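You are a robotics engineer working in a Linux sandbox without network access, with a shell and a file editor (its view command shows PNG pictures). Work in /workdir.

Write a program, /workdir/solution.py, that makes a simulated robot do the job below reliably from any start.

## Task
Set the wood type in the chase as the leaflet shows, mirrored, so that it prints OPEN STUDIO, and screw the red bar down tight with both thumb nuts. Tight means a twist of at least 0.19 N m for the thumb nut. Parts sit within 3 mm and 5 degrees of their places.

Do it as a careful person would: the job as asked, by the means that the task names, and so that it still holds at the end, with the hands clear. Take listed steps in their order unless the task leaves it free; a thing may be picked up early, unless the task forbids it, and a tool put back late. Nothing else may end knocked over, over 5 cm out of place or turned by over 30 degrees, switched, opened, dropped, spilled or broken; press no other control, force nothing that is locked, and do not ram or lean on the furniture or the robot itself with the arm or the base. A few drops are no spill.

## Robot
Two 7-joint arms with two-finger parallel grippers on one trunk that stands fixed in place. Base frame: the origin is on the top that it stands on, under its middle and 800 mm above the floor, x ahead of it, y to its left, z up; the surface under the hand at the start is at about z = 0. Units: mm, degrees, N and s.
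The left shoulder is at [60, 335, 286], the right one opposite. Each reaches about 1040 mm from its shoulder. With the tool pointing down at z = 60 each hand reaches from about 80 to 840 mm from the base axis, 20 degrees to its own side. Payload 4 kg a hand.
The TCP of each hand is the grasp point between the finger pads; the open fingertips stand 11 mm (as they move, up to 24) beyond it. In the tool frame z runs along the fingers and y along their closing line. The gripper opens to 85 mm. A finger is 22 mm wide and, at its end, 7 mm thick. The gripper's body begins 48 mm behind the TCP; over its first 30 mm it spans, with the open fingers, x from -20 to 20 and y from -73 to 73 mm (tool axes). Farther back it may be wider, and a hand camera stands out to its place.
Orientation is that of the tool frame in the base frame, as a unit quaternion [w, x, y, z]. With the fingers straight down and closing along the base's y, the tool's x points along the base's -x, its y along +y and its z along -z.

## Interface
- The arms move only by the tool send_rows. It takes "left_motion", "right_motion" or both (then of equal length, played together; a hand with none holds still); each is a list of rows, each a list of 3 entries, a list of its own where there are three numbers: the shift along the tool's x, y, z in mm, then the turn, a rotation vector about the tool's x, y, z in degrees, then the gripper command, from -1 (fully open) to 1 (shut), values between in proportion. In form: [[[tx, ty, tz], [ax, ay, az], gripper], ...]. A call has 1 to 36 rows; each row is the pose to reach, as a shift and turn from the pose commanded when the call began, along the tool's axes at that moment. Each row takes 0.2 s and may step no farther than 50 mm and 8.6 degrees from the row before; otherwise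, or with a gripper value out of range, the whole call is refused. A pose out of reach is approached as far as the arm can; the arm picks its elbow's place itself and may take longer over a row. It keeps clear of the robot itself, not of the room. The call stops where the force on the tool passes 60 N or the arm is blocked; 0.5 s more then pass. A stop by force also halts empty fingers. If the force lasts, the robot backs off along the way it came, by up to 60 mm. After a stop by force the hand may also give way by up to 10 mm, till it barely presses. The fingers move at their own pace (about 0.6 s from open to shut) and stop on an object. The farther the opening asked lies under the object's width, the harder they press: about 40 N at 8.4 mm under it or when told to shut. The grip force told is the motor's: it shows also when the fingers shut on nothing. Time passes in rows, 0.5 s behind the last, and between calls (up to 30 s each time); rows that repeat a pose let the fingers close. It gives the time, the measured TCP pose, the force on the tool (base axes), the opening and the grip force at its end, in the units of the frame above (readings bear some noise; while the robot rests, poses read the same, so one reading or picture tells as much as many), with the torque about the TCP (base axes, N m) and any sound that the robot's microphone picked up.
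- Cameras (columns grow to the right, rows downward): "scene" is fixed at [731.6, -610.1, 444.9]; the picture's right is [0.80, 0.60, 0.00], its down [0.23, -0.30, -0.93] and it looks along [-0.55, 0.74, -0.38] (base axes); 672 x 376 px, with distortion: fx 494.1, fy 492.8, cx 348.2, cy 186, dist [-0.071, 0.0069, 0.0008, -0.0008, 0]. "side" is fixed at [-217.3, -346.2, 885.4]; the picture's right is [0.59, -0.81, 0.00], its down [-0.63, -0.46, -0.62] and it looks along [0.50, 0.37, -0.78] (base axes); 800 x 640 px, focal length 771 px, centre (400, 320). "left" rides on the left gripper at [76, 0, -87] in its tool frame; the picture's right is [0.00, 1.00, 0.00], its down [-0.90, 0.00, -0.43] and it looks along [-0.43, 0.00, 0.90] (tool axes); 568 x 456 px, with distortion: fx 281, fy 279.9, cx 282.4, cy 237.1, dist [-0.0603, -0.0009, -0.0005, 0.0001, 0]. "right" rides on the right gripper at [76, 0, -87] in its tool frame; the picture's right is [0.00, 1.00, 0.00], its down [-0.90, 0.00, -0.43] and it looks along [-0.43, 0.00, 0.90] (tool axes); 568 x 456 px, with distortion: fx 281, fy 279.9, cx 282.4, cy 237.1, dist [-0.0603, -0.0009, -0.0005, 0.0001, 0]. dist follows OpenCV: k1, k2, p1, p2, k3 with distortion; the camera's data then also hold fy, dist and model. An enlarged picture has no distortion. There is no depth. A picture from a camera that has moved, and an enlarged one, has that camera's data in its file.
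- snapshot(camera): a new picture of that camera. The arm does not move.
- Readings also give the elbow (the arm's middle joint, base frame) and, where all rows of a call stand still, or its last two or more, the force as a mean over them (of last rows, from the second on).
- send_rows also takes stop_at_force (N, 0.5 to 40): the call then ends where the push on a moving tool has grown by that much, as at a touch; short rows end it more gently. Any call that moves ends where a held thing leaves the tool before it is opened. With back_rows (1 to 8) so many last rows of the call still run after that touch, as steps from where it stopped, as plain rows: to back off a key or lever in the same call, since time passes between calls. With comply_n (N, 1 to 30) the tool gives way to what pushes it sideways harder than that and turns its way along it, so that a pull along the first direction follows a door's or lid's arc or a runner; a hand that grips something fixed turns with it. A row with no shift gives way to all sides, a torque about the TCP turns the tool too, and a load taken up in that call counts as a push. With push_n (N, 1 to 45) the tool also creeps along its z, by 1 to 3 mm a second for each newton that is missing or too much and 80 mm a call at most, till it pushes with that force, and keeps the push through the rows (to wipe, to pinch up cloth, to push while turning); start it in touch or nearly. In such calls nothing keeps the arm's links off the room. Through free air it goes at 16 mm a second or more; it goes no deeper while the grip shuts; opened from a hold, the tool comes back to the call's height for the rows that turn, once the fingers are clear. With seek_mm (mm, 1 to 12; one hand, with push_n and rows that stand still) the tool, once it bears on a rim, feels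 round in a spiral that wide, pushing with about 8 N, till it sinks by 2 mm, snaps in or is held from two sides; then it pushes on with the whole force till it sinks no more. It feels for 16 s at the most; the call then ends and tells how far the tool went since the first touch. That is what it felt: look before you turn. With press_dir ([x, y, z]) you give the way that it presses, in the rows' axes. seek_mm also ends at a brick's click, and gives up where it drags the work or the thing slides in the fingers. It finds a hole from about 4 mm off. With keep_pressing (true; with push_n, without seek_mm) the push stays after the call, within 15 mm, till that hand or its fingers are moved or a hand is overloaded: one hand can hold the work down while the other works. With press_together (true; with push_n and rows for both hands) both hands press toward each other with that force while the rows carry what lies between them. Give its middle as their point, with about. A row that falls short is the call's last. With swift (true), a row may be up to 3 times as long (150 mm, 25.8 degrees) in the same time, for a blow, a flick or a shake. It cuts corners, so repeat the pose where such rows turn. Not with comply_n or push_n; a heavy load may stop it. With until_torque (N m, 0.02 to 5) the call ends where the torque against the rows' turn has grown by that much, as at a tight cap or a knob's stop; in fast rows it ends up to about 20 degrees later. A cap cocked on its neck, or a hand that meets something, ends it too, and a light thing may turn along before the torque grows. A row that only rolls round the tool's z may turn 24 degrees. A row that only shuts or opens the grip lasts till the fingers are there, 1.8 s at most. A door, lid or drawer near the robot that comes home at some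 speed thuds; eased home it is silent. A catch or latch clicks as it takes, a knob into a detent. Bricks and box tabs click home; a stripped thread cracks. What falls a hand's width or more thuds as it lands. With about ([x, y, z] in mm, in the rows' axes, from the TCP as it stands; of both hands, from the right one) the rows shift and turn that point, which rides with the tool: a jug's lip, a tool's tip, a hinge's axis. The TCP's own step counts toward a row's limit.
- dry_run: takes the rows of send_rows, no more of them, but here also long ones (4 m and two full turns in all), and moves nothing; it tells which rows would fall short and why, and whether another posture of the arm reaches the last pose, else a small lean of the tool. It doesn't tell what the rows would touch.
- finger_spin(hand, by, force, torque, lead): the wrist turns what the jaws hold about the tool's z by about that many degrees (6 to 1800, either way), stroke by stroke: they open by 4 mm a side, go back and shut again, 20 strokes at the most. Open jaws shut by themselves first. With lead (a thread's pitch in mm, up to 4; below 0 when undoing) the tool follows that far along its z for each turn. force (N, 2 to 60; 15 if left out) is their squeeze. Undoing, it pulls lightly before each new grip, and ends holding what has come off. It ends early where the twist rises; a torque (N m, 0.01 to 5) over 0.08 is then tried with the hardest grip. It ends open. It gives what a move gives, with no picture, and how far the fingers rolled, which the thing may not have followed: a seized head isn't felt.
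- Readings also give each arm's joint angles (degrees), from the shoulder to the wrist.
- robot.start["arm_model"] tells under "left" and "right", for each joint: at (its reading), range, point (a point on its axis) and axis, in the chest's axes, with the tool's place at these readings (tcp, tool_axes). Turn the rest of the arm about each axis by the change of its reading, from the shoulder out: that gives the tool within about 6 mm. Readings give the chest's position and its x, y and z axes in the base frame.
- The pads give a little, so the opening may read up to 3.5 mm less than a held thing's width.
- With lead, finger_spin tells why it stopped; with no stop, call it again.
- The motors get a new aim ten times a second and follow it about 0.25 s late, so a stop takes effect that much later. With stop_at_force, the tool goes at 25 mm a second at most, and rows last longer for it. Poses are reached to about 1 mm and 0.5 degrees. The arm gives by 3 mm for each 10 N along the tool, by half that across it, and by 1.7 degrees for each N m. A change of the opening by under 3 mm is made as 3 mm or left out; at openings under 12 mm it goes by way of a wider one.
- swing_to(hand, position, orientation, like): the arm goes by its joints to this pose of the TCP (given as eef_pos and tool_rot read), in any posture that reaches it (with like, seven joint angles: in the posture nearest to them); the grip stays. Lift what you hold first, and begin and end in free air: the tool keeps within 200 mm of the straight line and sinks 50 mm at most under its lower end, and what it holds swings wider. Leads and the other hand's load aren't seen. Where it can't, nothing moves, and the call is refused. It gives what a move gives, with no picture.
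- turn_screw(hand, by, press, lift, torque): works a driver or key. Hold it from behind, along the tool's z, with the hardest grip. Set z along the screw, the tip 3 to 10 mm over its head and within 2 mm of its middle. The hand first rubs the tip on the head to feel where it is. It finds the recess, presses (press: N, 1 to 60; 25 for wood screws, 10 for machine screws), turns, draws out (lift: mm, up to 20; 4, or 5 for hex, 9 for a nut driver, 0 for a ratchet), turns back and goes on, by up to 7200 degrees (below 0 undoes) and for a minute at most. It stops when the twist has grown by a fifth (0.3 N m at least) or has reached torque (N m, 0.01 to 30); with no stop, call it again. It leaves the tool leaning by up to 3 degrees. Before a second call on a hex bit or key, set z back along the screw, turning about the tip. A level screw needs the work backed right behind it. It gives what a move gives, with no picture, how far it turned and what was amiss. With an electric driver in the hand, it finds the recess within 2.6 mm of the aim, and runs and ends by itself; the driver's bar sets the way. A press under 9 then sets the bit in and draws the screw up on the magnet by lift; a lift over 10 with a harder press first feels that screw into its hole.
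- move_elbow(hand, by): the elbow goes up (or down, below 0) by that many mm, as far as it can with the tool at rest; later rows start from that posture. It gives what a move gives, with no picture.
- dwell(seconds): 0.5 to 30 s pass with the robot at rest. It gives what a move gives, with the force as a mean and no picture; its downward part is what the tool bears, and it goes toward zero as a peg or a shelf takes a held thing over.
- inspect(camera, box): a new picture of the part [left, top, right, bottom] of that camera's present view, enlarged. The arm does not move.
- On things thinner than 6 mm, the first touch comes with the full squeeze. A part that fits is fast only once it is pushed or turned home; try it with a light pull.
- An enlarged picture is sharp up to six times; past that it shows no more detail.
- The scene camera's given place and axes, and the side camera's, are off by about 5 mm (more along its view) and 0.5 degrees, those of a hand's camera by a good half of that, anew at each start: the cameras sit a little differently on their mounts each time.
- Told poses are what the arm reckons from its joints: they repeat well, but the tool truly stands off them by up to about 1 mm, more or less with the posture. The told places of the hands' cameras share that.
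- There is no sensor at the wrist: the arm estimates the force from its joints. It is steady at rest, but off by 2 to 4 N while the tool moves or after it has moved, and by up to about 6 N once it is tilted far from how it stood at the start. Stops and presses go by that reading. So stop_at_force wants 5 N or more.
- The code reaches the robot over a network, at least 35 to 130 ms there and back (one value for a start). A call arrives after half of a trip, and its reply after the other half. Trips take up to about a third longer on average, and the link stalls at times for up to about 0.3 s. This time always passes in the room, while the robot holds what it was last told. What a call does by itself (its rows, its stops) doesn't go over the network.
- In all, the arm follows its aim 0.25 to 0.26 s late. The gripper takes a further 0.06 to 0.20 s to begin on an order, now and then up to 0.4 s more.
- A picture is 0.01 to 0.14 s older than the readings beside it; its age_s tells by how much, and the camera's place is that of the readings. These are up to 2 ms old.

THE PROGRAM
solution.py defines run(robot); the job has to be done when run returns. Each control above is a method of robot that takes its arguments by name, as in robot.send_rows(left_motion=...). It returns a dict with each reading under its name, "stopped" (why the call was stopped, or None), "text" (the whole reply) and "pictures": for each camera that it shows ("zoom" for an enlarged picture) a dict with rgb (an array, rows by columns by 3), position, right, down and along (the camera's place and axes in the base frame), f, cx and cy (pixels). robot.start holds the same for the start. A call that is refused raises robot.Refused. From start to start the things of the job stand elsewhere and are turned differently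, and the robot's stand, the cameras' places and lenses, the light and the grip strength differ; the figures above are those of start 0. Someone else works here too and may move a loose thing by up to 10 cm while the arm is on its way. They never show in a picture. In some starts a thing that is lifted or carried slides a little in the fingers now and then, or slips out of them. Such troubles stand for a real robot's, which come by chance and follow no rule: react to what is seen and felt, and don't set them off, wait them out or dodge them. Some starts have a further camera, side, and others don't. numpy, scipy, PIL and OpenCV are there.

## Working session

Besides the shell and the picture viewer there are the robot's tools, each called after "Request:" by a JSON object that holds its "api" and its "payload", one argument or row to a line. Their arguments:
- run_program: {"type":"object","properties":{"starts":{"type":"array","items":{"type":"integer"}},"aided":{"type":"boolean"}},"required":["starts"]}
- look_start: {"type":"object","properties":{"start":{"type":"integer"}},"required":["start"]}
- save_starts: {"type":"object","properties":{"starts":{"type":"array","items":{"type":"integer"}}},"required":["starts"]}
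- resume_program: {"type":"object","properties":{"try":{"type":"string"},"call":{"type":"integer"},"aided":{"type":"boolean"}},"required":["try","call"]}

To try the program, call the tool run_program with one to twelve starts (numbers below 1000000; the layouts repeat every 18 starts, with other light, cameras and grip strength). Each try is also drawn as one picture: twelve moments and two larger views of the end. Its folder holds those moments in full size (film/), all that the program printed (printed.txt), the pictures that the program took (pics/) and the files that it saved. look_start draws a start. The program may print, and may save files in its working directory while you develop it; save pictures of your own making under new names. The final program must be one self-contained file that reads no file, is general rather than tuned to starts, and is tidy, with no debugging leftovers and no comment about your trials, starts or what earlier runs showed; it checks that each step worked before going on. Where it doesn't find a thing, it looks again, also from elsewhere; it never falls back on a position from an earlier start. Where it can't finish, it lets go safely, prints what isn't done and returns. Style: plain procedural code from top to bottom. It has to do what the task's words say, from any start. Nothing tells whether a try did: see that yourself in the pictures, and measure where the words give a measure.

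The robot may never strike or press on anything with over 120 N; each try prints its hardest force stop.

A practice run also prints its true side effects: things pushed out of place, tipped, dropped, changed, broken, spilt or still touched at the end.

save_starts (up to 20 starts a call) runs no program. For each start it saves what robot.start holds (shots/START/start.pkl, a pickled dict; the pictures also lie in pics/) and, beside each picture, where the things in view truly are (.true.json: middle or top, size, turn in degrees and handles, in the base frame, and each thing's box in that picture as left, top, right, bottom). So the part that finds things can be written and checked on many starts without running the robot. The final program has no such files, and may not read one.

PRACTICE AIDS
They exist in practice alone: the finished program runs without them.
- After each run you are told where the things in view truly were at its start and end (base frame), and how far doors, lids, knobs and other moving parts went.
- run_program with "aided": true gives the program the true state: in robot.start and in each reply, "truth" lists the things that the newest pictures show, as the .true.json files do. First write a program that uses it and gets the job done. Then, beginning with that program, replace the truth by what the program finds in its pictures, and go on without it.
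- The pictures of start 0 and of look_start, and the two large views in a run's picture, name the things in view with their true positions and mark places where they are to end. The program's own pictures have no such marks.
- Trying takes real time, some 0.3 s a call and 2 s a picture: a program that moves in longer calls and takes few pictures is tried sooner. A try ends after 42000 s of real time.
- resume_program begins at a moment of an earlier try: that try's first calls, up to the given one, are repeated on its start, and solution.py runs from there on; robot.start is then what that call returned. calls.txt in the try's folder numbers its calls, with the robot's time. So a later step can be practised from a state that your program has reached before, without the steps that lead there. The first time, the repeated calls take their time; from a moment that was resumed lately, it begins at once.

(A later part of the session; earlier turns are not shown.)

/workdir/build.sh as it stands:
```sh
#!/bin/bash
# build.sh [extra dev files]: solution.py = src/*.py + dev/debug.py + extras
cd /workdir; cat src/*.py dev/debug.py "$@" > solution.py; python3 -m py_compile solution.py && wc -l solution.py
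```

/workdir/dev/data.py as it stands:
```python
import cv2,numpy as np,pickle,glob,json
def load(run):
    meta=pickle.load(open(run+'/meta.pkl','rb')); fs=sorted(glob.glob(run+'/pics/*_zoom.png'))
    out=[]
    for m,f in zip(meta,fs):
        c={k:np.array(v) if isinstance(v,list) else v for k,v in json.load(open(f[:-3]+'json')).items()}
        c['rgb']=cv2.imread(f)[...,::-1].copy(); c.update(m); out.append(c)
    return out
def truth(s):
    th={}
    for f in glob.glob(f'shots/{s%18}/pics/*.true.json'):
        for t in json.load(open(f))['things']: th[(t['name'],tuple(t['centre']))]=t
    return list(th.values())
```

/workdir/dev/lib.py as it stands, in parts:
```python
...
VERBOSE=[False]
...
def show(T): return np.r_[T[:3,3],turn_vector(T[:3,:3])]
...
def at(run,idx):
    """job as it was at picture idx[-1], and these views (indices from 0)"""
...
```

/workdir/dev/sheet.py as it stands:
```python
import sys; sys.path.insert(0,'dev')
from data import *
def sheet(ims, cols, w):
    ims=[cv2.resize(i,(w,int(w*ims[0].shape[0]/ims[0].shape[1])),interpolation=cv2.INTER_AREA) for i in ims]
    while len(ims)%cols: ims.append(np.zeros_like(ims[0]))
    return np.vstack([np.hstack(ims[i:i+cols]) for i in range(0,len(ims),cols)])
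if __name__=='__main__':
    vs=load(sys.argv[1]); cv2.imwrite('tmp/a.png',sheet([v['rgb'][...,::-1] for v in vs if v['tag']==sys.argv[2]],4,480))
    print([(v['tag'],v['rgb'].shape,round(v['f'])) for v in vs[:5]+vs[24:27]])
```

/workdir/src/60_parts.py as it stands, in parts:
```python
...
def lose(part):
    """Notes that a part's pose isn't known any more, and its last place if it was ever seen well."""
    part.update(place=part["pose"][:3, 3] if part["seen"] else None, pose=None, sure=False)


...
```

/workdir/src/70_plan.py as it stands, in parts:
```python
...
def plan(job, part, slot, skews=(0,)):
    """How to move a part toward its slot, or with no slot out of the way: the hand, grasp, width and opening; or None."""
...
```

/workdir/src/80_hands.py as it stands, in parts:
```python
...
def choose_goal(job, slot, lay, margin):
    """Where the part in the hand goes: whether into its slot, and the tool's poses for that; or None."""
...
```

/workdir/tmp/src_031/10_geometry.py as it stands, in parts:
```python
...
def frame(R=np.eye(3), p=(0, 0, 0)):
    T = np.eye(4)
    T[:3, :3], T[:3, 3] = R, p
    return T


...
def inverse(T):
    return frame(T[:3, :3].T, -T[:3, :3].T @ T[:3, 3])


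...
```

```bash
cd /workdir && cat src/65_forme.py src/70_plan.py dev/debug.py
```

```text
# ---------------------------------------------------------------- the forme

def make_slot(kind, x, y, side=0, bottom=0):
    """A part's place in the chase's frame, and the side toward which it is packed."""
    return {"kind": kind, "pose": frame(turn(Z, -90), (x, y, bottom + SIZES[kind][2] / 2)), "side": side,
            "done": False, "tight": False, "steps": 0, "pushes": 0}


def make_slots():
    """All places in the order of work. A line is packed from both walls, and its third piece closes it."""
    lines = []
    for x, kinds in zip((HEAD - 21, HEAD - 76), LINES):
        widths = np.array([SIZES[kind][0] for kind in kinds])
        middles, slack = np.cumsum(widths) - widths / 2 - widths.sum() / 2, INNER - widths.sum() / 2
        lines.append([make_slot(kinds[k], x, middles[k] + side * slack, side)
                      for k, side in ((0, -1), (1, -1), (5, 1), (4, 1), (3, 1), (2, 0))])
    nuts = [make_slot("nut", x, y, bottom=SIZES["bar"][2]) for x, y, _ in STUDS]
    return [*lines[0], make_slot("strip", HEAD - 48.5, 0), *lines[1], make_slot("bar", STUDS[0, 0] + 11, 0), *nuts]


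def spins(kind):
    """The turns about its own z that leave a part looking the same."""
    step = 30 if kind == "nut" else 180 if kind in ("spacer", "strip", *"OSNI") else 360
    return [frame(turn(Z, angle)) for angle in range(0, 360, step)]


def misfit(job, part, slot):
    """How a part lies off a slot: its shift in the chase's frame, and its angle."""
    pose = inverse(job["chase"]) @ part["pose"]
    angle = slope(pose[:3, 2]) if slot["kind"] == "nut" else min(apart(slot["pose"] @ S, pose)[1] for S in spins(slot["kind"]))
    return pose[:3, 3] - slot["pose"][:3, 3], angle


def sits(job, part, slot):
    if part["kind"] != slot["kind"] or part["pose"] is None:
        return False
    offset, angle = misfit(job, part, slot)
    return norm(offset[:2]) < 2.6 and abs(offset[2]) < (2.2 if part["kind"] == "nut" else 1.6) and angle < 4


def finished(job, slot):
    return slot["done"] and any(part["sure"] and sits(job, part, slot) for part in job["parts"])


def reopen(job):
    """Has all that is set looked at and packed again, when something is in the way of the next part."""
    for slot in job["slots"]:
        slot.update(done=False, pushes=0)


def part_for(job, slot):
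    """The nearest part of a slot's kind that isn't set in another slot. One whose place isn't known comes last."""
    return min((part for part in job["parts"] if part["kind"] == slot["kind"]), key=lambda part: (
        any(sits(job, part, other) for other in job["slots"] if other is not slot),
        np.inf if part["pose"] is None else norm(misfit(job, part, slot)[0])))


# ---------------------------------------------------------------- planning

def bite(grasp, width):
    """How many millimetres of a nut's wheel, along its axis, lie between the pads."""
    axis = apply(inverse(grasp), np.outer(np.arange(-3, 7), Z))
    return ((np.abs(axis[:, 0]) < 10) & (axis[:, 2] < finger_tip(width))).sum()


def grasps(kind, pose, skews=(0,)):
    """The ways to grip a part as it lies, the best first: a cost, the tool's pose in the part's frame and the width.

    With a skew (degrees) the jaws meet the part's corners instead of its sides.
    """
    low, high = part_boxes(kind)[0]
    down, ways = -pose[2, :3], []
    axes = [(turn(Z, yaw) @ Y, Z) for yaw in range(0, 360, 30 if kind == "nut" else 90)] + [(Z, X), (-Z, X)]
    for (square, first), skew in product(axes, skews):
        across = np.cross(square, first)
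        inward = max((first, -first, across, -across), key=lambda axis: axis @ down + 0.3 * abs(axis[2]))
        closing = turn(inward, skew) @ square
        width, height = (min(np.abs(axis) @ size, max(size)) for axis, size in ((square, SIZES[kind]), (inward, high - low)))
        if skew:
            width = min(np.abs(closing) @ SIZES[kind], (width + 22 * norm(np.cross(closing, square))) / (closing @ square))
        if width > 60 or abs(closing @ down) > 0.7:
            continue
        middle = (low + high) / 2 * (1 - np.abs(square))
        deep = {"bar": 4.8, "I": 6.5, "nut": height / 2 + 2.5}.get(kind, height / 2)
        depths = sorted({deep, (deep + 3.5) / 2, 3.5}, reverse=True)
        for tilt, depth, aside in product((0, 12, -12, 24, -24, 35, -35, 45, -45, 55, -55), depths, (0, 3.5, -3.5, 7, -7)):
            approach = turn(closing, tilt) @ inward
            tip = middle + (depth - height / 2) * inward + aside * np.cross(closing, inward)
            if approach @ down > 0.5 and not (skew and max(abs(tilt) / 8, abs(aside)) > 4):
                grasp = frame(np.c_[np.cross(closing, approach), closing, approach], tip) @ shift(z=-finger_tip(width))
                if kind != "nut" or bite(grasp, width) >= 3:
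                    ways.append((abs(tilt) / 10 + 3 * (deep - depth) / deep + abs(aside) / 5, grasp, width))
    return sorted(ways, key=lambda way: way[0])


def pick_opening(job, hand, balls, tool, width):
    """The opening with which a hand can come to a grip and lift from it, or None."""
    if posture(job, hand, tool) is None or posture(job, hand, tool @ shift(z=-HOVER)) is None:
        return None
    for opening, margin in ((width + 16, 2.5), (width + 8, 1.2)):
        stages = [(tool @ shift(z=-back), opening) for back in (0, 15, 35, HOVER)] + [(shift(z=up) @ tool, width) for up in (0, 20, LIFT)]
        if all(clearance(job, balls, T, hand_boxes(gap)) > margin for T, gap in stages):
            return opening
    return None


def slot_goals(job, part, slot):
    """The ways of a part into its slot: its pose when lowered, its pose when let go, the shift that presses it home,
    and how far it may drop from there. There are none if it doesn't fit between its neighbours.
    """
    kind, pose, toward = slot["kind"], slot["pose"], np.array([1, slot["side"], 0])
    landing, release, press, drop = pose, pose, 0 * Z, 0.7
    if kind == "strip":
        landing, release = shift(-30) @ pose @ frame(turn(Z, 18)), shift(-20) @ pose
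    elif kind == "bar":
        drop = STUDS[0, 2] - 0.9
    elif kind == "nut":
        landing = release = shift(z=STUDS[0, 2] - SIZES["bar"][2] - 5.7) @ pose
    else:
        half, back = np.array(SIZES[kind])[[1, 0]] / 2, np.zeros(3)
        points = np.vstack([apply(inverse(job["chase"]) @ T, box_surface(low, high, 4)) for T, low, high in solids(job, part)])
        points = points[:, :2] - pose[:2, 3]
        for k in (0, 1):
            lane = points[np.abs(points[:, 1 - k]) < half[1 - k] - 4, k]
            low, high = lane[lane < 0].max(initial=-99) + half[k], lane[lane >= 0].min(initial=99) - half[k]
            spare = min((high - low) / 2, 1.6)
            if spare < 0.3:
                return []
            back[k] = np.clip(-1.6 * toward[k], low + spare, high - spare)
        landing, press, drop = frame(p=back) @ pose, toward * (1, kind != "I", 0), 10.5
        release = pose if slot["side"] else shift(y=back[1]) @ pose
    return [(job["chase"] @ landing @ S, job["chase"] @ release @ S, job["chase"][:3, :3] @ press, drop) for S in spins(kind)]


def standing_things(job, but, height):
    """The obstacles above a height, without the robot's."""
    balls = obstacles(job, HANDS[0], but)
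    return balls[(balls[:, 2] > height) & (balls[:, 3] < 10)]


def open_goals(job, part, near, faces):
    """Goals, as for a slot, that lay a part with one of these sides up on open, level ground that both hands reach."""
    things = KDTree(standing_things(job, part, BOARD + 1)[:, :2])
    places = [place for place in grid(360, 20) + (350, 0, 0) if 230 < place[0] < 480 and not over_chase(job, frame(p=place))
              and all(290 < norm(place[:2] - (60, y)) < 680 for y in (-335, 335))]
    places = sorted((place for place in places if things.query(place[:2])[0] > 30),
                    key=lambda place: norm(place - near) + norm(place - job["chase"][:3, 3]))
    goals = []
    for face in faces:
        poses = []
        for place in places:
            if len(poses) < (40 if face[2, 2] > 0.5 else 24) and all(norm(place[:2] - pose[:2, 3]) > 50 for pose in poses):
                for pose in lying(part["kind"], face, place, range(0, 360, 45), ground(job, place[None])):
                    points = outline(part["kind"], pose)
                    under = ground(job, points + 0.15 * (points - pose[:3, 3]))
                    if np.ptp(under) == 0 and things.query(points[:, :2])[0].min() > 27:
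                        poses.append(pose)
        goals += [(pose, pose, 0 * Z, 0.7) for pose in poses]
    return goals


def quarter_turns(kind, R):
    """How many quarter turns a part is from upright. The jaws can only roll the strip by way of standing it on end."""
    if kind == "strip":
        return (1, 2, 0)[np.abs(R[2, :3]).argmax()]
    return round(slope(R[:3, 2] if kind in FACED else np.abs(R[:3, 2])) / 90)


def goal_groups(job, part, slot, pose):
    """The goals for a part that lay like this, best first: its slot, then open ground with it ever less upright.

    If it has to stay on its side, it had better face a new way, since that gives the hands new ways to right it.
    """
    kind = part["kind"]
    if slot is not None:
        yield True, slot_goals(job, part, slot)
    for turns in range(quarter_turns(kind, pose) + 1):
        goals = open_goals(job, part, pose[:3, 3], [face for face in FACES if quarter_turns(kind, face) == turns])
        if turns == quarter_turns(kind, pose) > 0:
            yield False, [goal for goal in goals if all(goal[0][:3, 2] @ way < 0.5 for way in part["faced"])]
        yield False, goals


def lowering(job, hand, balls, held, goal, final, margin):
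    """The tool's poses that lower what it holds to a goal and press it home, as low as the fingers allow; or None."""
    landing, release, press, most = goal
    tools = [T @ inverse(held["pose"]) for T in (landing, release)]
    steepest = 56 if not final else 4 if held["kind"] in ("nut", "bar") else 16
    if (slope(-tools[0][:3, 2]) > steepest or final and held["kind"] == "nut" and abs(held["pose"][0, 3]) > 1.8
            or any(posture(job, hand, shift(z=up) @ tools[0]) is None for up in (0, HOVER))):
        return None
    lowest = None
    for drop in (most + HOVER, most + 20, *np.arange(most, 0.6, -0.7)):
        if any(clearance(job, balls, shift(z=drop) @ T, hand_boxes(held["width"] + more)) < margin for T in tools for more in (0, 6)):
            break
        lowest = drop
    if lowest is None or lowest > most:
        return None
    return shift(z=lowest) @ tools[0], frame(p=press + lowest * Z) @ tools[1]


def plan(job, part, slot, skews=(0,)):
    """How to move a part toward its slot, or with no slot out of the way: the hand, grasp, width and opening; or None."""
    kind, pose = part["kind"], part["pose"]
    balls = {hand: obstacles(job, hand, part) for hand in HANDS}
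    ways = [(cost, hand, grasp, width) for cost, grasp, width in grasps(kind, pose, skews) for hand in HANDS
            if all(hand != other or apart(pose @ grasp, T)[0] > 9 or apart(pose @ grasp, T)[1] > 8 for other, T in job["failed"])]
    openings = {}
    for final, goals in goal_groups(job, part, slot, pose):
        found = []
        for number, (cost, hand, grasp, width) in enumerate(ways):
            if found and cost > found[0][0] + 0.01:
                break
            held = {"kind": kind, "pose": inverse(grasp), "width": width}
            tool = pose @ grasp
            if number not in openings:
                openings[number] = pick_opening(job, hand, balls[hand], tool, width)
            for goal in sorted(goals, key=lambda goal: apart(goal[0], pose)[1]) if openings[number] else []:
                tools = lowering(job, hand, balls[hand], held, goal, final, 1.5)
                if tools is not None:
                    angles = [joint_angles(job, hand), posture(job, hand, tool), posture(job, hand, tools[0])]
                    travel = np.abs(np.diff(angles, axis=0)).max(1).sum() + 150 * (tool_pose(job, hand)[2, 3] > 280)
                    found.append((cost, travel, (hand, grasp, width, openings[number])))
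                    break
        if found:
            note("   plan", kind, "final" if final else "staged", found[0][0], len(found))
            return min(found, key=lambda entry: entry[1])[2]
    return None


# ---- dev only
import pickle as _pickle
np.set_printoptions(precision=2, suppress=True, linewidth=250, legacy="1.25")
_META, _JOB = [], {}
_LOG = open("log.txt", "w")
def note(*a): print("[%.0f #%d]" % (_JOB["job"]["reading"]["time"], len(_META)) if _JOB else "", *[round(float(x), 2) if isinstance(x, (float, np.floating)) else x for x in a], flush=True, file=_LOG)
def show(T): return np.r_[T[:3, 3], turn_vector(T[:3, :3])]
_photograph = photograph
def photograph(job, hand, box):
    _JOB["job"] = job
    v = _photograph(job, hand, box)
    _META.append(dict(hand=hand, tool=tool_pose(job, hand), opening=finger_gap(job, hand), tag="wide" if box[2] - box[0] > 567 else "tile" if box[1] == 45 and box[3] == 252 else "close", q={h: joint_angles(job, h) for h in HANDS},
                      parts=[dict(p) for p in job["parts"]], chase=job["chase"], board=job["board"], mounts=dict(job["mounts"]), room=job["room"].astype(np.float32) if len(_META) % 10 == 0 else None, leaflet=job["leaflet"].astype(np.float32) if len(_META) % 10 == 0 else None, held=job["held"] and dict(job["held"])))
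    _pickle.dump(_META, open("meta.pkl", "wb"))
    return v
_send = send
def send(job, hand, poses, opening=None, **options):
    _JOB["job"] = job
    ok = _send(job, hand, poses, opening, **options)
    r = job["reading"]; extra = [l[:160] for l in r["text"].splitlines() if not l.startswith(("left_", "right_", "time", "chest", "right joints", "left joints", "stopped"))]
    if not ok or extra: note("  send", hand, (r["stopped"] or "")[:75], extra, "F", r[hand + "_force"], "off %.1f %.1f" % apart(tool_pose(job, hand), poses[-1]))
    return ok
_route = route
def route(job, hand, goal):
    r = _route(job, hand, goal)
    if r is None: note("  no route", hand, show(tool_pose(job, hand)), show(goal), joint_angles(job, hand))
    return r
```

```bash
cd /workdir && cat src/80_hands.py src/90_run.py
```

```text
# ---------------------------------------------------------------- handling

def rise(job, hand, height=LIFT):
    straight(job, hand, shift(z=height) @ tool_pose(job, hand), 15)


def feel(job, hand, goal, force=7, step=3):
    """Moves slowly toward a pose till the tool meets something. Gives how far it stays short."""
    straight(job, hand, goal, step, stop_at_force=force)
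    return apart(tool_pose(job, hand), goal)[0]


def reach_for(job, part, hand, grasp, opening):
    """Brings the open fingers round a part, after a last look at it. Tells whether they got there."""
    marks, others = MARKS[part["kind"]], screens(job, part)
    use(job, hand)
    if not go(job, hand, part["pose"] @ grasp @ shift(z=-HOVER), opening):
        return False
    views = [close_up(job, hand, part["pose"][:3, 3], view_radius(part["kind"]))]
    pose = refit(job, views, marks, part["pose"], others, LEVEL)
    note("   reach", part["kind"], hand, match(job, views, marks, pose, others), (pose - part["pose"])[:2, 3], opening)
    if match(job, views, marks, pose, others) < 0.5:
        return False
    part["pose"] = pose
    settle(job, hand, pose @ grasp @ shift(z=-HOVER))
    if feel(job, hand, pose @ grasp, 8, 5) > 1.5:
        straight(job, hand, pose @ grasp @ shift(z=-HOVER))
        return False
    settle(job, hand, pose @ grasp)
    return True


def pick_up(job, part, hand, grasp, width, opening):
    """Grips a part and lifts it. Tells whether the fingers have shut on it."""
    if reach_for(job, part, hand, grasp, opening):
        set_fingers(job, hand, SHUT)
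        note("   gripped", width, finger_gap(job, hand), job["reading"][hand + "_force"])
        if -4.5 < finger_gap(job, hand) - width < 2.5:
            job["held"] = {"hand": hand, "part": part, "kind": part["kind"], "pose": inverse(grasp), "width": width}
            lose(part)
            rise(job, hand)
            return True
        set_fingers(job, hand, opening)
        straight(job, hand, tool_pose(job, hand) @ shift(z=-HOVER))
    job["failed"].append((hand, part["pose"] @ grasp))
    return False


def holding(job):
    return finger_gap(job, job["held"]["hand"]) > job["held"]["width"] / 2


def load_pose(job):
    return tool_pose(job, job["held"]["hand"]) @ job["held"]["pose"]


def follow_load(job, view):
    """Fits anew how the part in the hand lies. It may slide and turn between the pads: the more, the less likely.

    Only edges count, since a face that is seen aslant takes on the colour of what it mirrors.
    """
    held = job["held"]
    tool, marks = tool_pose(job, held["hand"]), MARKS[held["kind"]]
    marks, shifts = marks[marks[:, 15] == 0], np.array(list(product(range(-7, 8), range(-3, 4)))) @ tool[:3, :2].T
    guesses = []
    for z, angle in product((0, -3, 3, 6, 9), range(-24, 25, 4)):
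        doubt = 0.03 + 0.05 * bool(z or angle) + 0.006 * abs(angle) + 0.002 * abs(z)
        score, guess = best_of(job, [view], marks, [tool @ twist((0, 0, z, 0, angle, 0)) @ held["pose"]], shifts, 0.7)
        guesses.append((doubt - score, doubt, guess))
    fits = []
    for _, doubt, guess in [(0, 0, load_pose(job)), *sorted(guesses, key=lambda entry: entry[0])[:3]]:
        pose = refine(job, [view], marks, guess, (), (0.1, 0.1, 0.7, 100, 0.7, 0.3), (1.5, 1, 0.7, 0.5), tool[:3, :3])
        fits.append((match(job, [view], marks, pose) - doubt, inverse(tool) @ pose))
    score, pose = max(fits, key=lambda fit: fit[0])
    note("   load", np.array([fit[0] for fit in fits]), show(pose @ inverse(held["pose"])))
    if score > 0.25:
        held["pose"] = pose


def look_ahead(job, goal):
    """From beside a goal, takes a look at the part in the hand and at what lies about the goal."""
    hand, radius = job["held"]["hand"], view_radius(job["held"]["kind"])
    view = close_up(job, hand, (goal[:3, 3] + load_pose(job)[:3, 3]) / 2, radius + 10)
    follow_load(job, view)
    if over_chase(job, goal):
        half = np.array(SIZES[job["held"]["kind"]]) / 2 + 1
        view["solids"].append((load_pose(job), -half, half))
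        follow_chase(job, [view])
        for part in contents(job):
            if in_sight(job, [view], part):
                score, pose = fit_again(job, [view], part, (0.5, 0.5, 100, 100, 100, 0.5))
                part["pose"] = pose if score > 0.6 else part["pose"]


def choose_goal(job, slot, lay, margin):
    """Where the part in the hand goes: whether into its slot, and the tool's poses for that; or None."""
    held = job["held"]
    balls = obstacles(job, held["hand"])
    for final, goals in goal_groups(job, held["part"], slot, lay):
        for goal in sorted(goals, key=lambda goal: apart(goal[0], load_pose(job))[1]):
            tools = lowering(job, held["hand"], balls, held, goal, final, margin)
            if tools is not None:
                return final, *tools
    return None


def let_go(job):
    """Opens the fingers a little and lifts them clear. The part is then thought to lie under where it was held."""
    held, pose = job["held"], load_pose(job)
    points = outline(held["kind"], pose)
    held["part"]["pose"] = shift(z=-max((points[:, 2] - ground(job, points)).min(), 0)) @ pose
    if not holding(job):
        note("   SLIPPED", held["kind"], pose[:3, 3])
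        lose(held["part"])
    job["held"] = None
    set_fingers(job, held["hand"], held["width"] + 6)
    rise(job, held["hand"])


def set_down_here(job):
    """Lowers the part in the hand till it touches, and lets it go."""
    hand, points = job["held"]["hand"], outline(job["held"]["kind"], load_pose(job))
    if holding(job):
        feel(job, hand, shift(z=-points[:, 2].min()) @ tool_pose(job, hand))
    let_go(job)


def lower(job, landing):
    """Lowers the part in the hand, taking aim just above the type's height. Tells whether it got all the way down."""
    held = job["held"]
    hand, bottom = held["hand"], outline(held["kind"], landing @ held["pose"])[:, 2].min()
    entry = shift(z=FLOOR + SIZES["O"][2] + 3 - bottom) @ landing
    if not straight(job, hand, shift(z=LIFT) @ landing) or feel(job, hand, entry, step=5) > 2.5:
        return False
    settle(job, hand, entry)
    short = feel(job, hand, landing, step=2.5)
    note("   landing", held["kind"], (tool_pose(job, hand) - landing)[:3, 3], job["reading"][hand + "_force"])
    return short < 2.5


def put_down(job, slot):
    """Carries the part in the hand into its slot, or else to open ground. Tells whether it is a nut, held on its stud."""
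    hand, lay = job["held"]["hand"], load_pose(job)
    for attempt, aside in enumerate([(0, 0), (0, 0), (0.5, 0.6), (-0.5, -0.6), (0, 0), (0, 0), (0, 0)]):
        if attempt == 4 and slot is not None:
            slot = None
            reopen(job)
        aim = choose_goal(job, slot, lay, 1) if holding(job) else None
        if aim is None:
            break
        above = shift(z=LIFT) @ aim[1]
        if not any(holding(job) and go(job, hand, frame(p=-back * above[:3, 0] * (1, 1, 0)) @ above) for back in (45, 0)):
            slot = None
            continue
        look_ahead(job, aim[1] @ job["held"]["pose"])
        way = choose_goal(job, slot, lay, 0.5)
        if way is None or max(apart(way[1], aim[1])) > 25:
            continue
        final, landing, release = way
        if lower(job, shift(*aside) @ landing) and holding(job):
            if final and job["held"]["kind"] == "nut":
                return True
            if final:
                feel(job, hand, shift(*aside, tool_pose(job, hand)[2, 3] - landing[2, 3]) @ release, 15)
            let_go(job)
            return False
        if holding(job):
            job["room"] = job["room"] if final else np.vstack([job["room"], (*load_pose(job)[:2, 3], 15)])
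            rise(job, hand, above[2, 3] - tool_pose(job, hand)[2, 3])
    if holding(job):
        go(job, hand, lay @ inverse(job["held"]["pose"]))
    set_down_here(job)
    return False


def start_thread(job, hand):
    """Presses the nut in the hand lightly on its thread and turns it on. Tells whether it then withstands a pull."""
    for angle in (np.clip(-30 - joint_angles(job, hand)[6], 0, 120), -110):
        turned = frame(p=load_pose(job)[:3, 3]) @ frame(turn(Z, angle)) @ frame(p=-load_pose(job)[:3, 3]) @ tool_pose(job, hand)
        straight(job, hand, turned, push_n=6)
    before = tool_pose(job, hand)
    straight(job, hand, shift(z=3.5) @ before, 1)
    risen = tool_pose(job, hand)[2, 3] - before[2, 3]
    note("   thread", before[2, 3], risen, job["reading"][hand + "_force"], joint_angles(job, hand)[6])
    straight(job, hand, shift(z=-3.5) @ tool_pose(job, hand), 1)
    return risen < 1 and holding(job)


def spin(job, hand, part, slot):
    """Screws down the nut between the fingers, by four turns or till it is tight, and lifts the fingers clear."""
    before = tool_pose(job, hand)
    job["reading"] = job["robot"].finger_spin(hand=hand, by=1500, force=15, torque=TIGHT, lead=PITCH)
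    sunk = before[2, 3] - tool_pose(job, hand)[2, 3]
    note("   spin", job["reading"]["stopped"], job["reading"].get("fingers rolled"), job["reading"].get("sound"), sunk)
    slot["tight"] = "rose to the torque" in (job["reading"]["stopped"] or "")
    part.update(pose=shift(z=-sunk) @ part["pose"], sure=False)
    set_fingers(job, hand, SIZES["nut"][0] + 14)
    rise(job, hand)
    go(job, hand, shift(z=LIFT) @ before)


def move(job, part, slot, skews=(0,)):
    """Takes a part toward its slot, or with no slot out of the way. Tells whether there was a way to try."""
    part["faced"] = [part["pose"][:3, 2], *part["faced"][:2]]
    way = plan(job, part, slot, skews)
    if way is not None and pick_up(job, part, *way) and put_down(job, slot):
        if any(start_thread(job, way[0]) for _ in range(2)):
            part["pose"], job["held"] = load_pose(job), None
            spin(job, way[0], part, slot)
        else:
            rise(job, way[0])
            put_down(job, None)
    return way is not None


def free_pose(job, poses, opening, but=None):
    """A hand and one of the poses, such that the hand can come down into it; the hand at work first. Or None."""
    for hand in sorted(HANDS, key=lambda hand: tool_pose(job, hand)[2, 3]):
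        balls = obstacles(job, hand, but)
        for T in sorted(poses, key=lambda T: apart(T, tool_pose(job, hand))[1]):
            if all(posture(job, hand, S) is not None and clearance(job, balls, S, hand_boxes(opening)) > 1
                   for S in (T, T @ shift(z=-20), T @ shift(z=-HOVER))):
                return hand, T
    return None


def point_at(job, part, tips, yaws):
    """Brings shut fingers to 4 mm above the first of some points at a part that they can reach. Gives the hand, or None."""
    for tip in tips:
        way = free_pose(job, [frame(turn(Z, yaw) @ DOWN, tip) @ shift(z=-finger_tip(SHUT)) for yaw in yaws], SHUT, part)
        if way is not None:
            hand, start = way[0], shift(z=4) @ way[1]
            use(job, hand)
            if go(job, hand, shift(z=HOVER) @ start, SHUT):
                settle(job, hand, shift(z=HOVER) @ start)
                if feel(job, hand, start, 7, 5) < 2:
                    settle(job, hand, start)
                    return hand
                rise(job, hand)
            break
    return None


def nudge(job, hand, offset):
    """Moves the tool gently by an offset, or till it meets something."""
    short = feel(job, hand, frame(p=offset) @ tool_pose(job, hand), 6, 1)
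    note("   stroke", offset, short, job["reading"][hand + "_force"])


def top_of(part, place):
    """The point on top of a part at which a fingertip comes down over a place."""
    points = outline(part["kind"], part["pose"])
    distances = norm(points[:, :2] - place[:2], axis=1)
    return (*place[:2], points[distances < distances.min() + 11, 2].max())


def push(job, part, direction, travel):
    """Pushes a part in the chase home with shut fingers: down on its highest end, or from behind."""
    points, middle = outline(part["kind"], part["pose"]), part["pose"][:3, 3]
    if direction[2] < 0:
        tips = [top_of(part, middle + k * (points[points[:, 2].argmax()] - middle)) for k in (0.75, 0.6, 0)]
        hand, legs = point_at(job, part, tips, heading(job["chase"]) + np.array([0, 180])), [(travel + 7) * direction]
    else:
        back = ((middle - points) @ direction).max() + 3
        gap = back - SIZES[part["kind"]][np.abs(direction @ part["pose"][:3, :3]).argmax()] / 2
        tip = (*(middle - (back + 11) * direction)[:2], FLOOR + 4)
        hand = point_at(job, part, [tip], np.degrees(np.arctan2(direction[1], direction[0])) + np.array([0, 180]))
        legs = [-4 * Z, (gap + travel + 1) * direction, -5 * direction]
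    if hand is not None:
        for leg in legs:
            nudge(job, hand, leg)
        rise(job, hand)
        part.update(pose=frame(p=travel * direction) @ part["pose"], sure=False)


def drag(job, part):
    """Draws a part a little toward the most open side, with shut fingers pressing on its top."""
    things = KDTree(standing_things(job, part, 1)[:, :2])
    points, middle = outline(part["kind"], part["pose"]), part["pose"][:3, 3]
    yaw = max(range(0, 360, 15), key=lambda yaw: sum(
        things.query((points + way * turn(Z, yaw) @ X)[:, :2])[0].min() for way in (5, 15, 25)))
    direction = turn(Z, yaw) @ X
    tips = [top_of(part, middle + ahead * direction) for ahead in (0, 3, 6, 9)]
    hand = point_at(job, part, tips, (yaw + 90, yaw - 90)) or point_at(job, part, tips, range(0, 360, 30))
    if hand is not None:
        nudge(job, hand, -9 * Z)
        send(job, hand, [tool_pose(job, hand)] * 5, push_n=8)
        straight(job, hand, frame(p=25 * direction) @ tool_pose(job, hand), 1.5, push_n=8)
        rise(job, hand)
        part.update(pose=frame(p=20 * direction) @ part["pose"], sure=False)


def screw(job, part, slot):
    """Puts the fingers round a nut that sits on its stud, and screws it on."""
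    place, width = part["pose"][:3, 3], SIZES["nut"][0]
    part["pose"] = frame(p=place)
    poses = [frame(turn(Z, yaw) @ DOWN, place - 2.5 * Z) @ shift(z=-finger_tip(width)) for yaw in range(0, 360, 45)]
    way = free_pose(job, poses, width + 10, part)
    if way is not None and reach_for(job, part, way[0], inverse(part["pose"]) @ way[1], width + 10):
        spin(job, way[0], part, slot)


# ---------------------------------------------------------------- the job

def prepare(job):
    """Surveys the work place, calibrates the hands' cameras and finds the things. Tells whether that worked.

    The landmarks are read twice, as a camera that isn't calibrated yet may take one letter for another.
    """
    for hand in HANDS:
        rise(job, hand, 350 - tool_pose(job, hand)[2, 3])
    for hand in sorted(HANDS, key=lambda hand: -SIDE[hand] * tool_pose(job, hand)[1, 3]):
        park(job, hand)
    for offset in OFFSETS:
        views = survey(job, offset)
        job["chase"] = job["board"] = find_chase(job, by_hand(views))
        if job["chase"] is None:
            continue
        job["room"] = standing_points(job, views[::4])
        landmarks = find_landmarks(job, by_hand(views))
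        close = [view for hand in HANDS for view in circle_round(job, hand, landmarks)]
        for hand in HANDS:
            calibrate(job, hand, views + close, landmarks)
        landmarks = find_landmarks(job, [views + close], [pose for _, pose in landmarks])
        if all(calibrate(job, hand, views + close, landmarks) for hand in HANDS):
            job["chase"] = job["board"] = find_chase(job, [views + close], [job["chase"]])
            if job["chase"] is not None:
                note("chase", show(job["chase"]))
                find_parts(job, views, work_cells())
                find_leaflet(job)
                clear_room(job, views[::4])
                return True
    return False


def slack(job, part, slot):
    """The direction in which a part that lies almost in its slot still has to be pushed, and how far; or None."""
    offset, angle = misfit(job, part, slot)
    if slot["kind"] == "nut" or slot["pushes"] > 3 or angle > 12 or abs(offset[1]) > 6 or not -30 < offset[0] < 3:
        return None
    if slot["kind"] == "bar":
        return (-Z, offset[2]) if norm(offset[:2]) < 2.6 and (offset[2] > 1.2 or angle > 1.5) else None
    now, home = (outline(slot["kind"], pose) for pose in (inverse(job["chase"]) @ part["pose"], slot["pose"]))
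    for way, allowed in ((X, 1.5), (slot["side"] * Y, 1.1)):
        if (home @ way).min() - (now @ way).min() > allowed + 0.3 * slot["pushes"] and abs(offset[2]) < 1.6:
            return job["chase"][:3, :3] @ way, max(-offset @ way, 0) + 0.4 * slot["pushes"]
    return None


def strays(job, but):
    """The parts that lie in the chase, but in no slot."""
    return [part for part in contents(job) if part is not but and not on_stud(job, part["kind"], part["pose"])
            and not any(sits(job, part, slot) for slot in job["slots"])]


def make_room(job, part, slot):
    """Frees a part that the fingers can't get at: takes a neighbour away, lifts it out by its corners, or drags it."""
    points = KDTree(outline(part["kind"], part["pose"]))
    gaps = [np.inf if other is part or other["pose"] is None or over_chase(job, other["pose"])
            else points.query(outline(other["kind"], other["pose"]))[0].min() for other in job["parts"]]
    if plan({**job, "parts": [other for other, gap in zip(job["parts"], gaps) if gap > 45]}, part, slot) is not None:
        for k in np.argsort(gaps):
            if gaps[k] <= 45 and (not examine(job, job["parts"][k]) or move(job, job["parts"][k], None)):
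                return
    if part["kind"] not in (*WIDTHS, "spacer") or not move(job, part, None, (15, -15, 30, -30)):
        drag(job, part)
        job["failed"].clear()


def look_for(job, part, slot):
    """Searches for a lost part: round where it was last, the next time at the clues to it, and then everywhere."""
    place, part["place"], offset = part["place"], None, OFFSETS[slot["steps"] % 3]
    if place is not None:
        return search(job, place, 170, offset)
    looks = 0
    for pose in job["clues"][part["kind"]]:
        if looks < 5 and not refuted(job, part["kind"], pose) and plausible(job, part["kind"], pose):
            part.update(pose=pose, seen=False)
            looks += 1
            note("   clue", part["kind"], pose[:3, 3])
            if examine(job, part) or part["pose"] is not None:
                return
    search(job, np.zeros(3), np.inf, offset)
    slot["steps"] += 3
    job["false"].clear()


def advance(job, slot):
    """Looks at the part that belongs in a slot, and does the next thing that it needs. What was just lost comes first."""
    part = next((part for part in job["parts"] if part["pose"] is None and part["place"] is not None), part_for(job, slot))
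    note(slot["kind"], "step", slot["steps"], None if part["pose"] is None else part["pose"][:3, 3])
    if part["pose"] is None:
        return look_for(job, part, slot)
    if not examine(job, part) or finished(job, slot):
        return
    lag, seated = slack(job, part, slot), sits(job, part, slot)
    if over_chase(job, part["pose"]): note("   misfit", *misfit(job, part, slot))
    if lag is not None:
        slot["pushes"] += 1
        push(job, part, *lag)
    elif seated and (slot["tight"] or slot["kind"] != "nut"):
        slot["done"] = True
    elif on_stud(job, part["kind"], part["pose"]):
        screw(job, part, slot)
    elif strays(job, part):
        stray = strays(job, part)[0]
        if examine(job, stray) and any(stray is other for other in strays(job, part)) and not move(job, stray, None):
            make_room(job, stray, None)
    elif not slot_goals(job, part, slot) and not over_chase(job, part["pose"]):
        reopen(job)
    elif not move(job, part, slot):
        make_room(job, part, slot)


def fill_slots(job):
    """Works on the first slot that isn't finished, till all are, and takes stock where one is slow. Tells whether they are."""
    while True:
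        slot = next((slot for slot in job["slots"] if not finished(job, slot)), None)
        if slot is None or slot["steps"] >= 32:
            return slot is None
        slot["steps"] += 1
        if slot["steps"] % 9 == 0:
            search(job, job["chase"][:3, 3], 120, OFFSETS[slot["steps"] // 9 % 3])
        advance(job, slot)


def run(robot):
    slots = make_slots()
    job = {"robot": robot, "reading": robot.start, "slots": slots,
           "parts": [{"kind": slot["kind"], "pose": None, "sure": False, "seen": False, "place": None, "faced": []} for slot in slots],
           "chase": None, "board": None, "room": np.zeros((0, 3)), "leaflet": np.zeros((0, 3)),
           "held": None, "clues": {}, "false": [], "failed": [],
           "mounts": {hand: np.eye(4) for hand in HANDS}, "opening": {hand: OPEN for hand in HANDS}}
    job["lenses"] = {hand: inverse(tool_pose(job, hand)) @ camera_pose(robot.start["pictures"][hand]) for hand in HANDS}
    try:
        if prepare(job) and fill_slots(job):
            for part in job["parts"]:
                part["sure"] = False
            fill_slots(job)
        for hand in HANDS:
            park(job, hand)
    except robot.Refused as refusal:
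        print("A move was refused:", refusal)
        if job["held"] is not None:
            set_down_here(job)
    left = [slot["kind"] for slot in slots if not finished(job, slot)]
    print("Not done: " + ", ".join(left) if left else "The type is set and both nuts are tight.")
```

```bash
cd /workdir && cat dev/t_t.py; cat dev/lib.py | head -80; grep -h -B1 -A6 "plan I final" runs/03[01]_start*/log.txt runs/029_start*/log.txt | grep -E "landing I|plan I|misfit" | head -60
```

```text
exec(open('/workdir/dev/lib.py').read())
VERBOSE[0]=True
job,views=at('/workdir/runs/031_start86',[148,149]); part=[p for p in job['parts'] if p['kind']=='I'][0]
follow_chase(job,views); recognise(job,views,part)
job,views=at('/workdir/runs/031_start86',[145,146]); part=[p for p in job['parts'] if p['kind']=='I'][0]; slot=job['slots'][10]; print(slot['kind'])
hand,grasp,w,o=plan(job,part,slot); job['held']=dict(hand=hand,part=part,kind='I',pose=inverse(grasp),width=w); lay=part['pose']; lose(part)
f,a,b=choose_goal(job,slot,lay,1); print(show(grasp),show(inverse(job['chase']@slot['pose'])@b@inverse(grasp)))
job,_=at('/workdir/runs/031_start72',[150]); part=[p for p in job['parts'] if p['kind']=='I'][0]; slot=job['slots'][10]
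for k in range(4):
    t=time.time(); part['faced']=[part['pose'][:3,2],*part['faced'][:2]]; hand,grasp,w,o=plan(job,part,slot)
    job['held']=dict(hand=hand,part=part,kind='I',pose=inverse(grasp),width=w); lay=part['pose']; lose(part)
    T=lay@grasp; q=Rotation.from_matrix(T[:3,:3]).as_quat(); job['reading'].update({hand+'_eef_pos':T[:3,3],hand+'_tool_rot':[q[3],*q[:3]]})
    f,a,b=choose_goal(job,slot,lay,1); part['pose']=shift(z=-.7)@b@inverse(grasp); job['held']=None; print(f,part['pose'][:3,3],part['pose'][:3,2],round(time.time()-t))
    if f: break
import glob,sys,time,pickle,json
sys.path.insert(0,'/workdir/dev')
for _f in sorted(glob.glob('/workdir/src/*.py')): exec(compile(open(_f).read(),_f,'exec'))
np.set_printoptions(precision=2,suppress=True,linewidth=200)
from data import load,truth
from sheet import sheet
RUNS={int(r.split('start')[1]):r for r in glob.glob('/workdir/runs/01[012]_start*')}
def kind_of(name):
    if name.startswith('letter'): return name.split()[1].upper()
    return name.split()[-1]
_MARKS=MARKS
def offline(s):
    job=dict(marks=_MARKS,mounts={h:np.eye(4) for h in HANDS})
    views=[]
    for p in load(RUNS[s]):
        v=make_view(p,p['hand'],p['tool'],p['opening']); v['rgb']=p['rgb']; v['tag']=p['tag']; v['q']=p['q']; v['tool']=p['tool']; views.append(v)
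    return job,views
def true_chase(s):
    c=[t for t in truth(s) if 'strip' in t['name']][0]['centre']; return shift(c[0]-63-68.5,c[1],12)
def true_pose(t): return frame(turn(Z,t['yaw']),t['centre'])
def overlay(job,v,things,k=1,solids=[]):
    im=cv2.resize(v['rgb'][...,::-1],None,fx=k,fy=k,interpolation=cv2.INTER_CUBIC)
    for kind,pose in things:
        m=shown_marks(job,v,job['marks'][kind],pose,solids); m=m[m[:,15]==0]
        for p in pixels(v,apply(inverse(camera(job,v))@pose,m[:,:3])): cv2.circle(im,tuple((((p+.5)*k-.5)*16).astype(int)),12,(0,255,0),-1,cv2.LINE_AA,4)
    return im
def crop(job,v,im,P,half,size=300):
    k=im.shape[1]/v['rgb'].shape[1]; c=apply(inverse(camera(job,v)),P); u=(pixels(v,c)+.5)*k; r=half*v['f']/c[2]*k
    return cv2.warpAffine(im,np.array([[2*r/size,0,u[0]-r],[0,2*r/size,u[1]-r]]),(size,size),flags=cv2.INTER_LINEAR|cv2.WARP_INVERSE_MAP)
CELLS=grid(600,64)+(280,20,0); CELLS=CELLS[abs(CELLS[:,0]-280)<270]
VERBOSE=[False]
def note(*a):
    if VERBOSE[0]: print(*[round(float(x),2) if isinstance(x,(float,np.floating)) else x for x in a],flush=True)
def show(T): return np.r_[T[:3,3],turn_vector(T[:3,:3])]
KINDS=[*LINES[0],*LINES[1],'strip','bar','nut','nut']
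def from_run(run,upto=None):
    """job (state at the last picture) and views of a run"""
    data=load(run); last=data[-1 if upto is None else upto]; s=int(run.split('start')[1])
    start=pickle.load(open('/workdir/shots/%d/start.pkl'%(s%18),'rb'))
    class R: pass
    R.start=start
    job=dict(marks=_MARKS,mounts=last['mounts'],chase=last['chase'],parts=[dict(kind=k,pose=None,sure=False) for k in KINDS],false=[],held=None,robot=R,reading=start,room=np.zeros((0,3)))
    views=[]
    for p in data:
        v=make_view(p,p['hand'],p['tool'],p['opening']); v.update({k:p[k] for k in ('rgb','tag','q','tool','parts','held','chase')}); views.append(v)
        for y in (-335,335): v['solids'].append((frame(p=(60,y,286)),-np.r_[42,42,286],np.full(3,42)))
    return job,views,s
def true_parts(s):
    out=[]
    for t in truth(s):
        k=kind_of(t['name']) if 'centre' in t else None
        if k in KINDS: out.append((k,np.array(t['centre']),t['yaw']))
    return out
_META={}
def at(run,idx):
    """job as it was at picture idx[-1], and these views (indices from 0)"""
    if run not in _META: _META[run]=pickle.load(open(run+'/meta.pkl','rb')),sorted(glob.glob(run+'/pics/*_zoom.png'),key=lambda f:int(f.split('/')[-1].split('_')[0]))
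    meta,fs=_META[run]; last=meta[idx[-1]]; s=int(run.split('start')[1])
    start=pickle.load(open('/workdir/shots/%d/start.pkl'%(s%18),'rb'))
    class R: pass
    R.start=start
    job=dict(marks=_MARKS,mounts=last['mounts'],chase=last['chase'],board=last.get('board',last['chase']),parts=[{'seen':True,'faced':[],**p} for p in last['parts']],clues={k:[] for k in SIZES},false=[],failed=[],held=last['held'] and dict(last['held']),robot=R,reading=dict(start),room=np.float64(next((m['room'] for m in meta[idx[-1]::-1] if m.get('room') is not None),np.zeros((0,3)))),slots=make_slots(),leaflet=np.float64(next((m['leaflet'] for m in meta[idx[-1]::-1] if m.get('leaflet') is not None),np.zeros((0,3)))))
    q=Rotation.from_matrix(last['tool'][:3,:3]).as_quat(); h=last['hand']
    job['reading'].update({h+'_eef_pos':last['tool'][:3,3],h+'_tool_rot':[q[3],*q[:3]],h+'_finger_gap':last['opening'],**{a+'_joint angles':last['q'][a] for a in HANDS}})
    views=[]
    for i in idx:
        p={k:np.array(v) if isinstance(v,list) else v for k,v in json.load(open(fs[i][:-3]+'json')).items()}; p['rgb']=cv2.imread(fs[i])[...,::-1].copy(); m=meta[i]
        v=make_view(p,m['hand'],m['tool'],m['opening']); v.update(rgb=p['rgb'],tool=m['tool'],tag=m['tag']); views.append(v)
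    return job,views
SURVEYS=[r for r in sorted(glob.glob('/workdir/runs/01[4-9]_start*')+glob.glob('/workdir/runs/02[3-9]_start*')+glob.glob('/workdir/runs/0[3-9]?_start*')) if '025_' not in r and len(glob.glob(r+'/pics/*_zoom.png'))>56 and glob.glob(r+'/meta.pkl')]
def surveyed(run):
    """calibrated job without parts, the first survey's views, and the true parts"""
    at(run,[0]); meta=_META[run][0]; n=next(i for i,m in enumerate(meta) if m['tag']=='close')
    k=next((i for i,m in enumerate(meta) if any(p['pose'] is not None for p in m['parts'])),len(meta)-1)
    job,_=at(run,[k]); _,views=at(run,list(range(n))); del _META[run]
    job['parts']=[dict(kind=k,pose=None,sure=False,place=None,seen=False,faced=[]) for k in KINDS]
    for v in views:
        del v['rgb']
        for y in (-335,335): v['solids'].append((frame(p=(60,y,286)),-np.r_[42,42,286],np.full(3,42)))
    return job,views,true_parts(int(run.split('start')[1])%18)
[1042 #202]    plan I final 1.9 1
[1086 #204]    landing I [ 0.31 -0.23  0.51] [-0.6, -1.3, 0.1]
[733 #129]    plan I final 1.4 6
[760 #131]    landing I [ 0.61 -0.02  0.33] [-0.9, -1.9, 2.0]
[899 #161]    plan I final 1.4 2
[938 #163]    landing I [ 0.28 -0.36 -0.33] [-0.1, 0.5, -0.6]
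[1426 #427]    plan I final 1.4 6
[1459 #429]    landing I [0.06 0.49 0.02] [-1.1, -0.6, -1.7]
[1028 #301]    plan I final 1.4 7
[1060 #303]    landing I [-0.17  0.21 -0.75] [-0.2, 0.3, 1.5]
[675 #121]    plan I final 1.4 8
[709 #123]    landing I [-0.52  0.35 -0.26] [0.7, -2.0, 1.3]
[1007 #185]    plan I final 1.4 2
[1047 #187]    landing I [-0.45 -0.22 -0.15] [-1.9, 0.6, 1.6]
[855 #134]    plan I final 1.4 7
[888 #136]    landing I [ 0.19 -0.63  0.65] [-2.2, 3.4, -0.8]
[1912 #263]    plan I final 1.4 6
[1947 #265]    landing I [ 0.53  0.61 -0.57] [2.3, 2.4, -0.7]
[910 #137]    plan I final 0.97 3
[942 #139]    landing I [-0.02  0.06 -0.52] [0.9, -0.1, 0.5]
[763 #146]    plan I final 1.4 7
[798 #148]    landing I [ 0.11 -0.31  0.32] [1.0, -0.4, 2.1]
[969 #160]    plan I final 1.4 8
[1005 #162]    landing I [-0.51  0.14 -0.43] [0.4, -1.0, -0.2]
[720 #126]    plan I final 1.4 7
[752 #128]    landing I [0.22 0.31 0.37] [-1.3, -0.6, 0.9]
[835 #164]    plan I final 1.4 6
[868 #166]    landing I [0.14 0.02 0.23] [-0.5, 1.4, 0.2]
[727 #147]    plan I final 1.4 8
[760 #149]    landing I [-0.45 -0.2  -0.01] [0.3, 2.4, 0.3]
[748 #131]    plan I final 1.4 4
[784 #133]    landing I [-0.08 -0.19 -0.45] [-1.9, -0.6, 0.4]
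[816 #153]    plan I final 1.4 6
[850 #155]    landing I [-0.08  0.23  0.  ] [0.7, -1.6, 1.7]
[775 #155]    plan I final 1.4 5
[808 #157]    landing I [-0.14 -0.65  0.03] [0.6, 1.6, -1.1]
```

```bash
cd /workdir && python3 - <<'E'
import re
p='src/70_plan.py'; s=open(p).read()
old='''        landing, press, drop = frame(p=back) @ pose, toward * (1, kind != "I", 0), 10.5
'''
new='''        slim = kind == "I"
        landing, press, drop = frame(p=back) @ pose, toward * (1, not slim, 0), 6 if slim else 10.5
'''
assert old in s; open(p,'w').write(s.replace(old,new))
E
cat > dev/t_t.py <<'E'
exec(open('/workdir/dev/lib.py').read())
VERBOSE[0]=True
for run,idx in (('031_start86',[145,146]),('031_start56',None),('031_start57',None),('031_start62',None),('031_start76',None),('030_start53',None),('029_start47',None)):
    if idx is None:
        import re
        n=int(re.findall(r'#(\d+)\]\s+plan I final',open('/workdir/runs/'+run+'/log.txt').read())[0]); idx=[n-1,n]
    job,views=at('/workdir/runs/'+run,idx); part=[p for p in job['parts'] if p['kind']=='I'][0]; slot=job['slots'][10]
    hand,grasp,w,o=plan(job,part,slot); job['held']=dict(hand=hand,part=part,kind='I',pose=inverse(grasp),width=w); lay=part['pose']; lose(part)
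    f,a,b=choose_goal(job,slot,lay,1); print(run,f,show(grasp),show(inverse(job['chase']@slot['pose'])@a@inverse(grasp)))
E
python3 dev/t_t.py
```

```text
   plan I final 1.4 7
031_start86 True [ -7.     0.    24.43 180.    -0.     0.  ] [  2.49  -2.27   3.9    0.     0.   180.  ]
   plan I final 1.4 8
031_start56 True [ -7.     0.    24.43   0.   180.     0.  ] [  2.04  -1.75   3.9    0.     0.   180.  ]
   plan I final 1.4 2
031_start57 True [ -7.     0.    24.43 180.    -0.     0.  ] [  2.1  -1.6   3.9   0.    0.  180. ]
   plan I final 1.4 7
031_start62 True [  7.    -0.    24.43 180.    -0.     0.  ] [ 2.28 -2.    3.9   0.    0.   -0.  ]
   plan I final 1.4 6
031_start76 True [ -7.     0.    24.43   0.   180.     0.  ] [  1.77  -1.93   3.9    0.     0.   180.  ]
   plan I final 1.4 2
030_start53 True [ -7.     0.    24.43 180.    -0.     0.  ] [  1.69  -1.77   3.9    0.     0.   180.  ]
   plan I final 1.4 4
029_start47 True [  7.    -0.    24.43 180.    -0.     0.  ] [ 1.94 -1.65  3.9   0.    0.   -0.  ]
```

```bash
cd /workdir; grep -n "" src/*.py | awk -F: '{l=$0; sub(/^[^:]*:[^:]*:/,"",l); if (length(l)>120 && l !~ /note\(/) print length(l), $1":"$2}' | sort -rn | awk '{print $1}' | uniq -c | tr '\n' ' '; python3 -c "import pyflakes" ; python3 -c "import pycodestyle"; python3 -c "import black"; python3 --version
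```

```text
      1 138       1 137       1 135       1 134       1 133       1 131       2 130       2 129       3 128       6 127       4 126       5 125       5 124       5 123       8 122       1 121 Python 3.13.15Traceback (most recent call last):
  File "<string>", line 1, in <module>
    import pyflakes
ModuleNotFoundError: No module named 'pyflakes'
Traceback (most recent call last):
  File "<string>", line 1, in <module>
    import pycodestyle
ModuleNotFoundError: No module named 'pycodestyle'
Traceback (most recent call last):
  File "<string>", line 1, in <module>
    import black
ModuleNotFoundError: No module named 'black'
```

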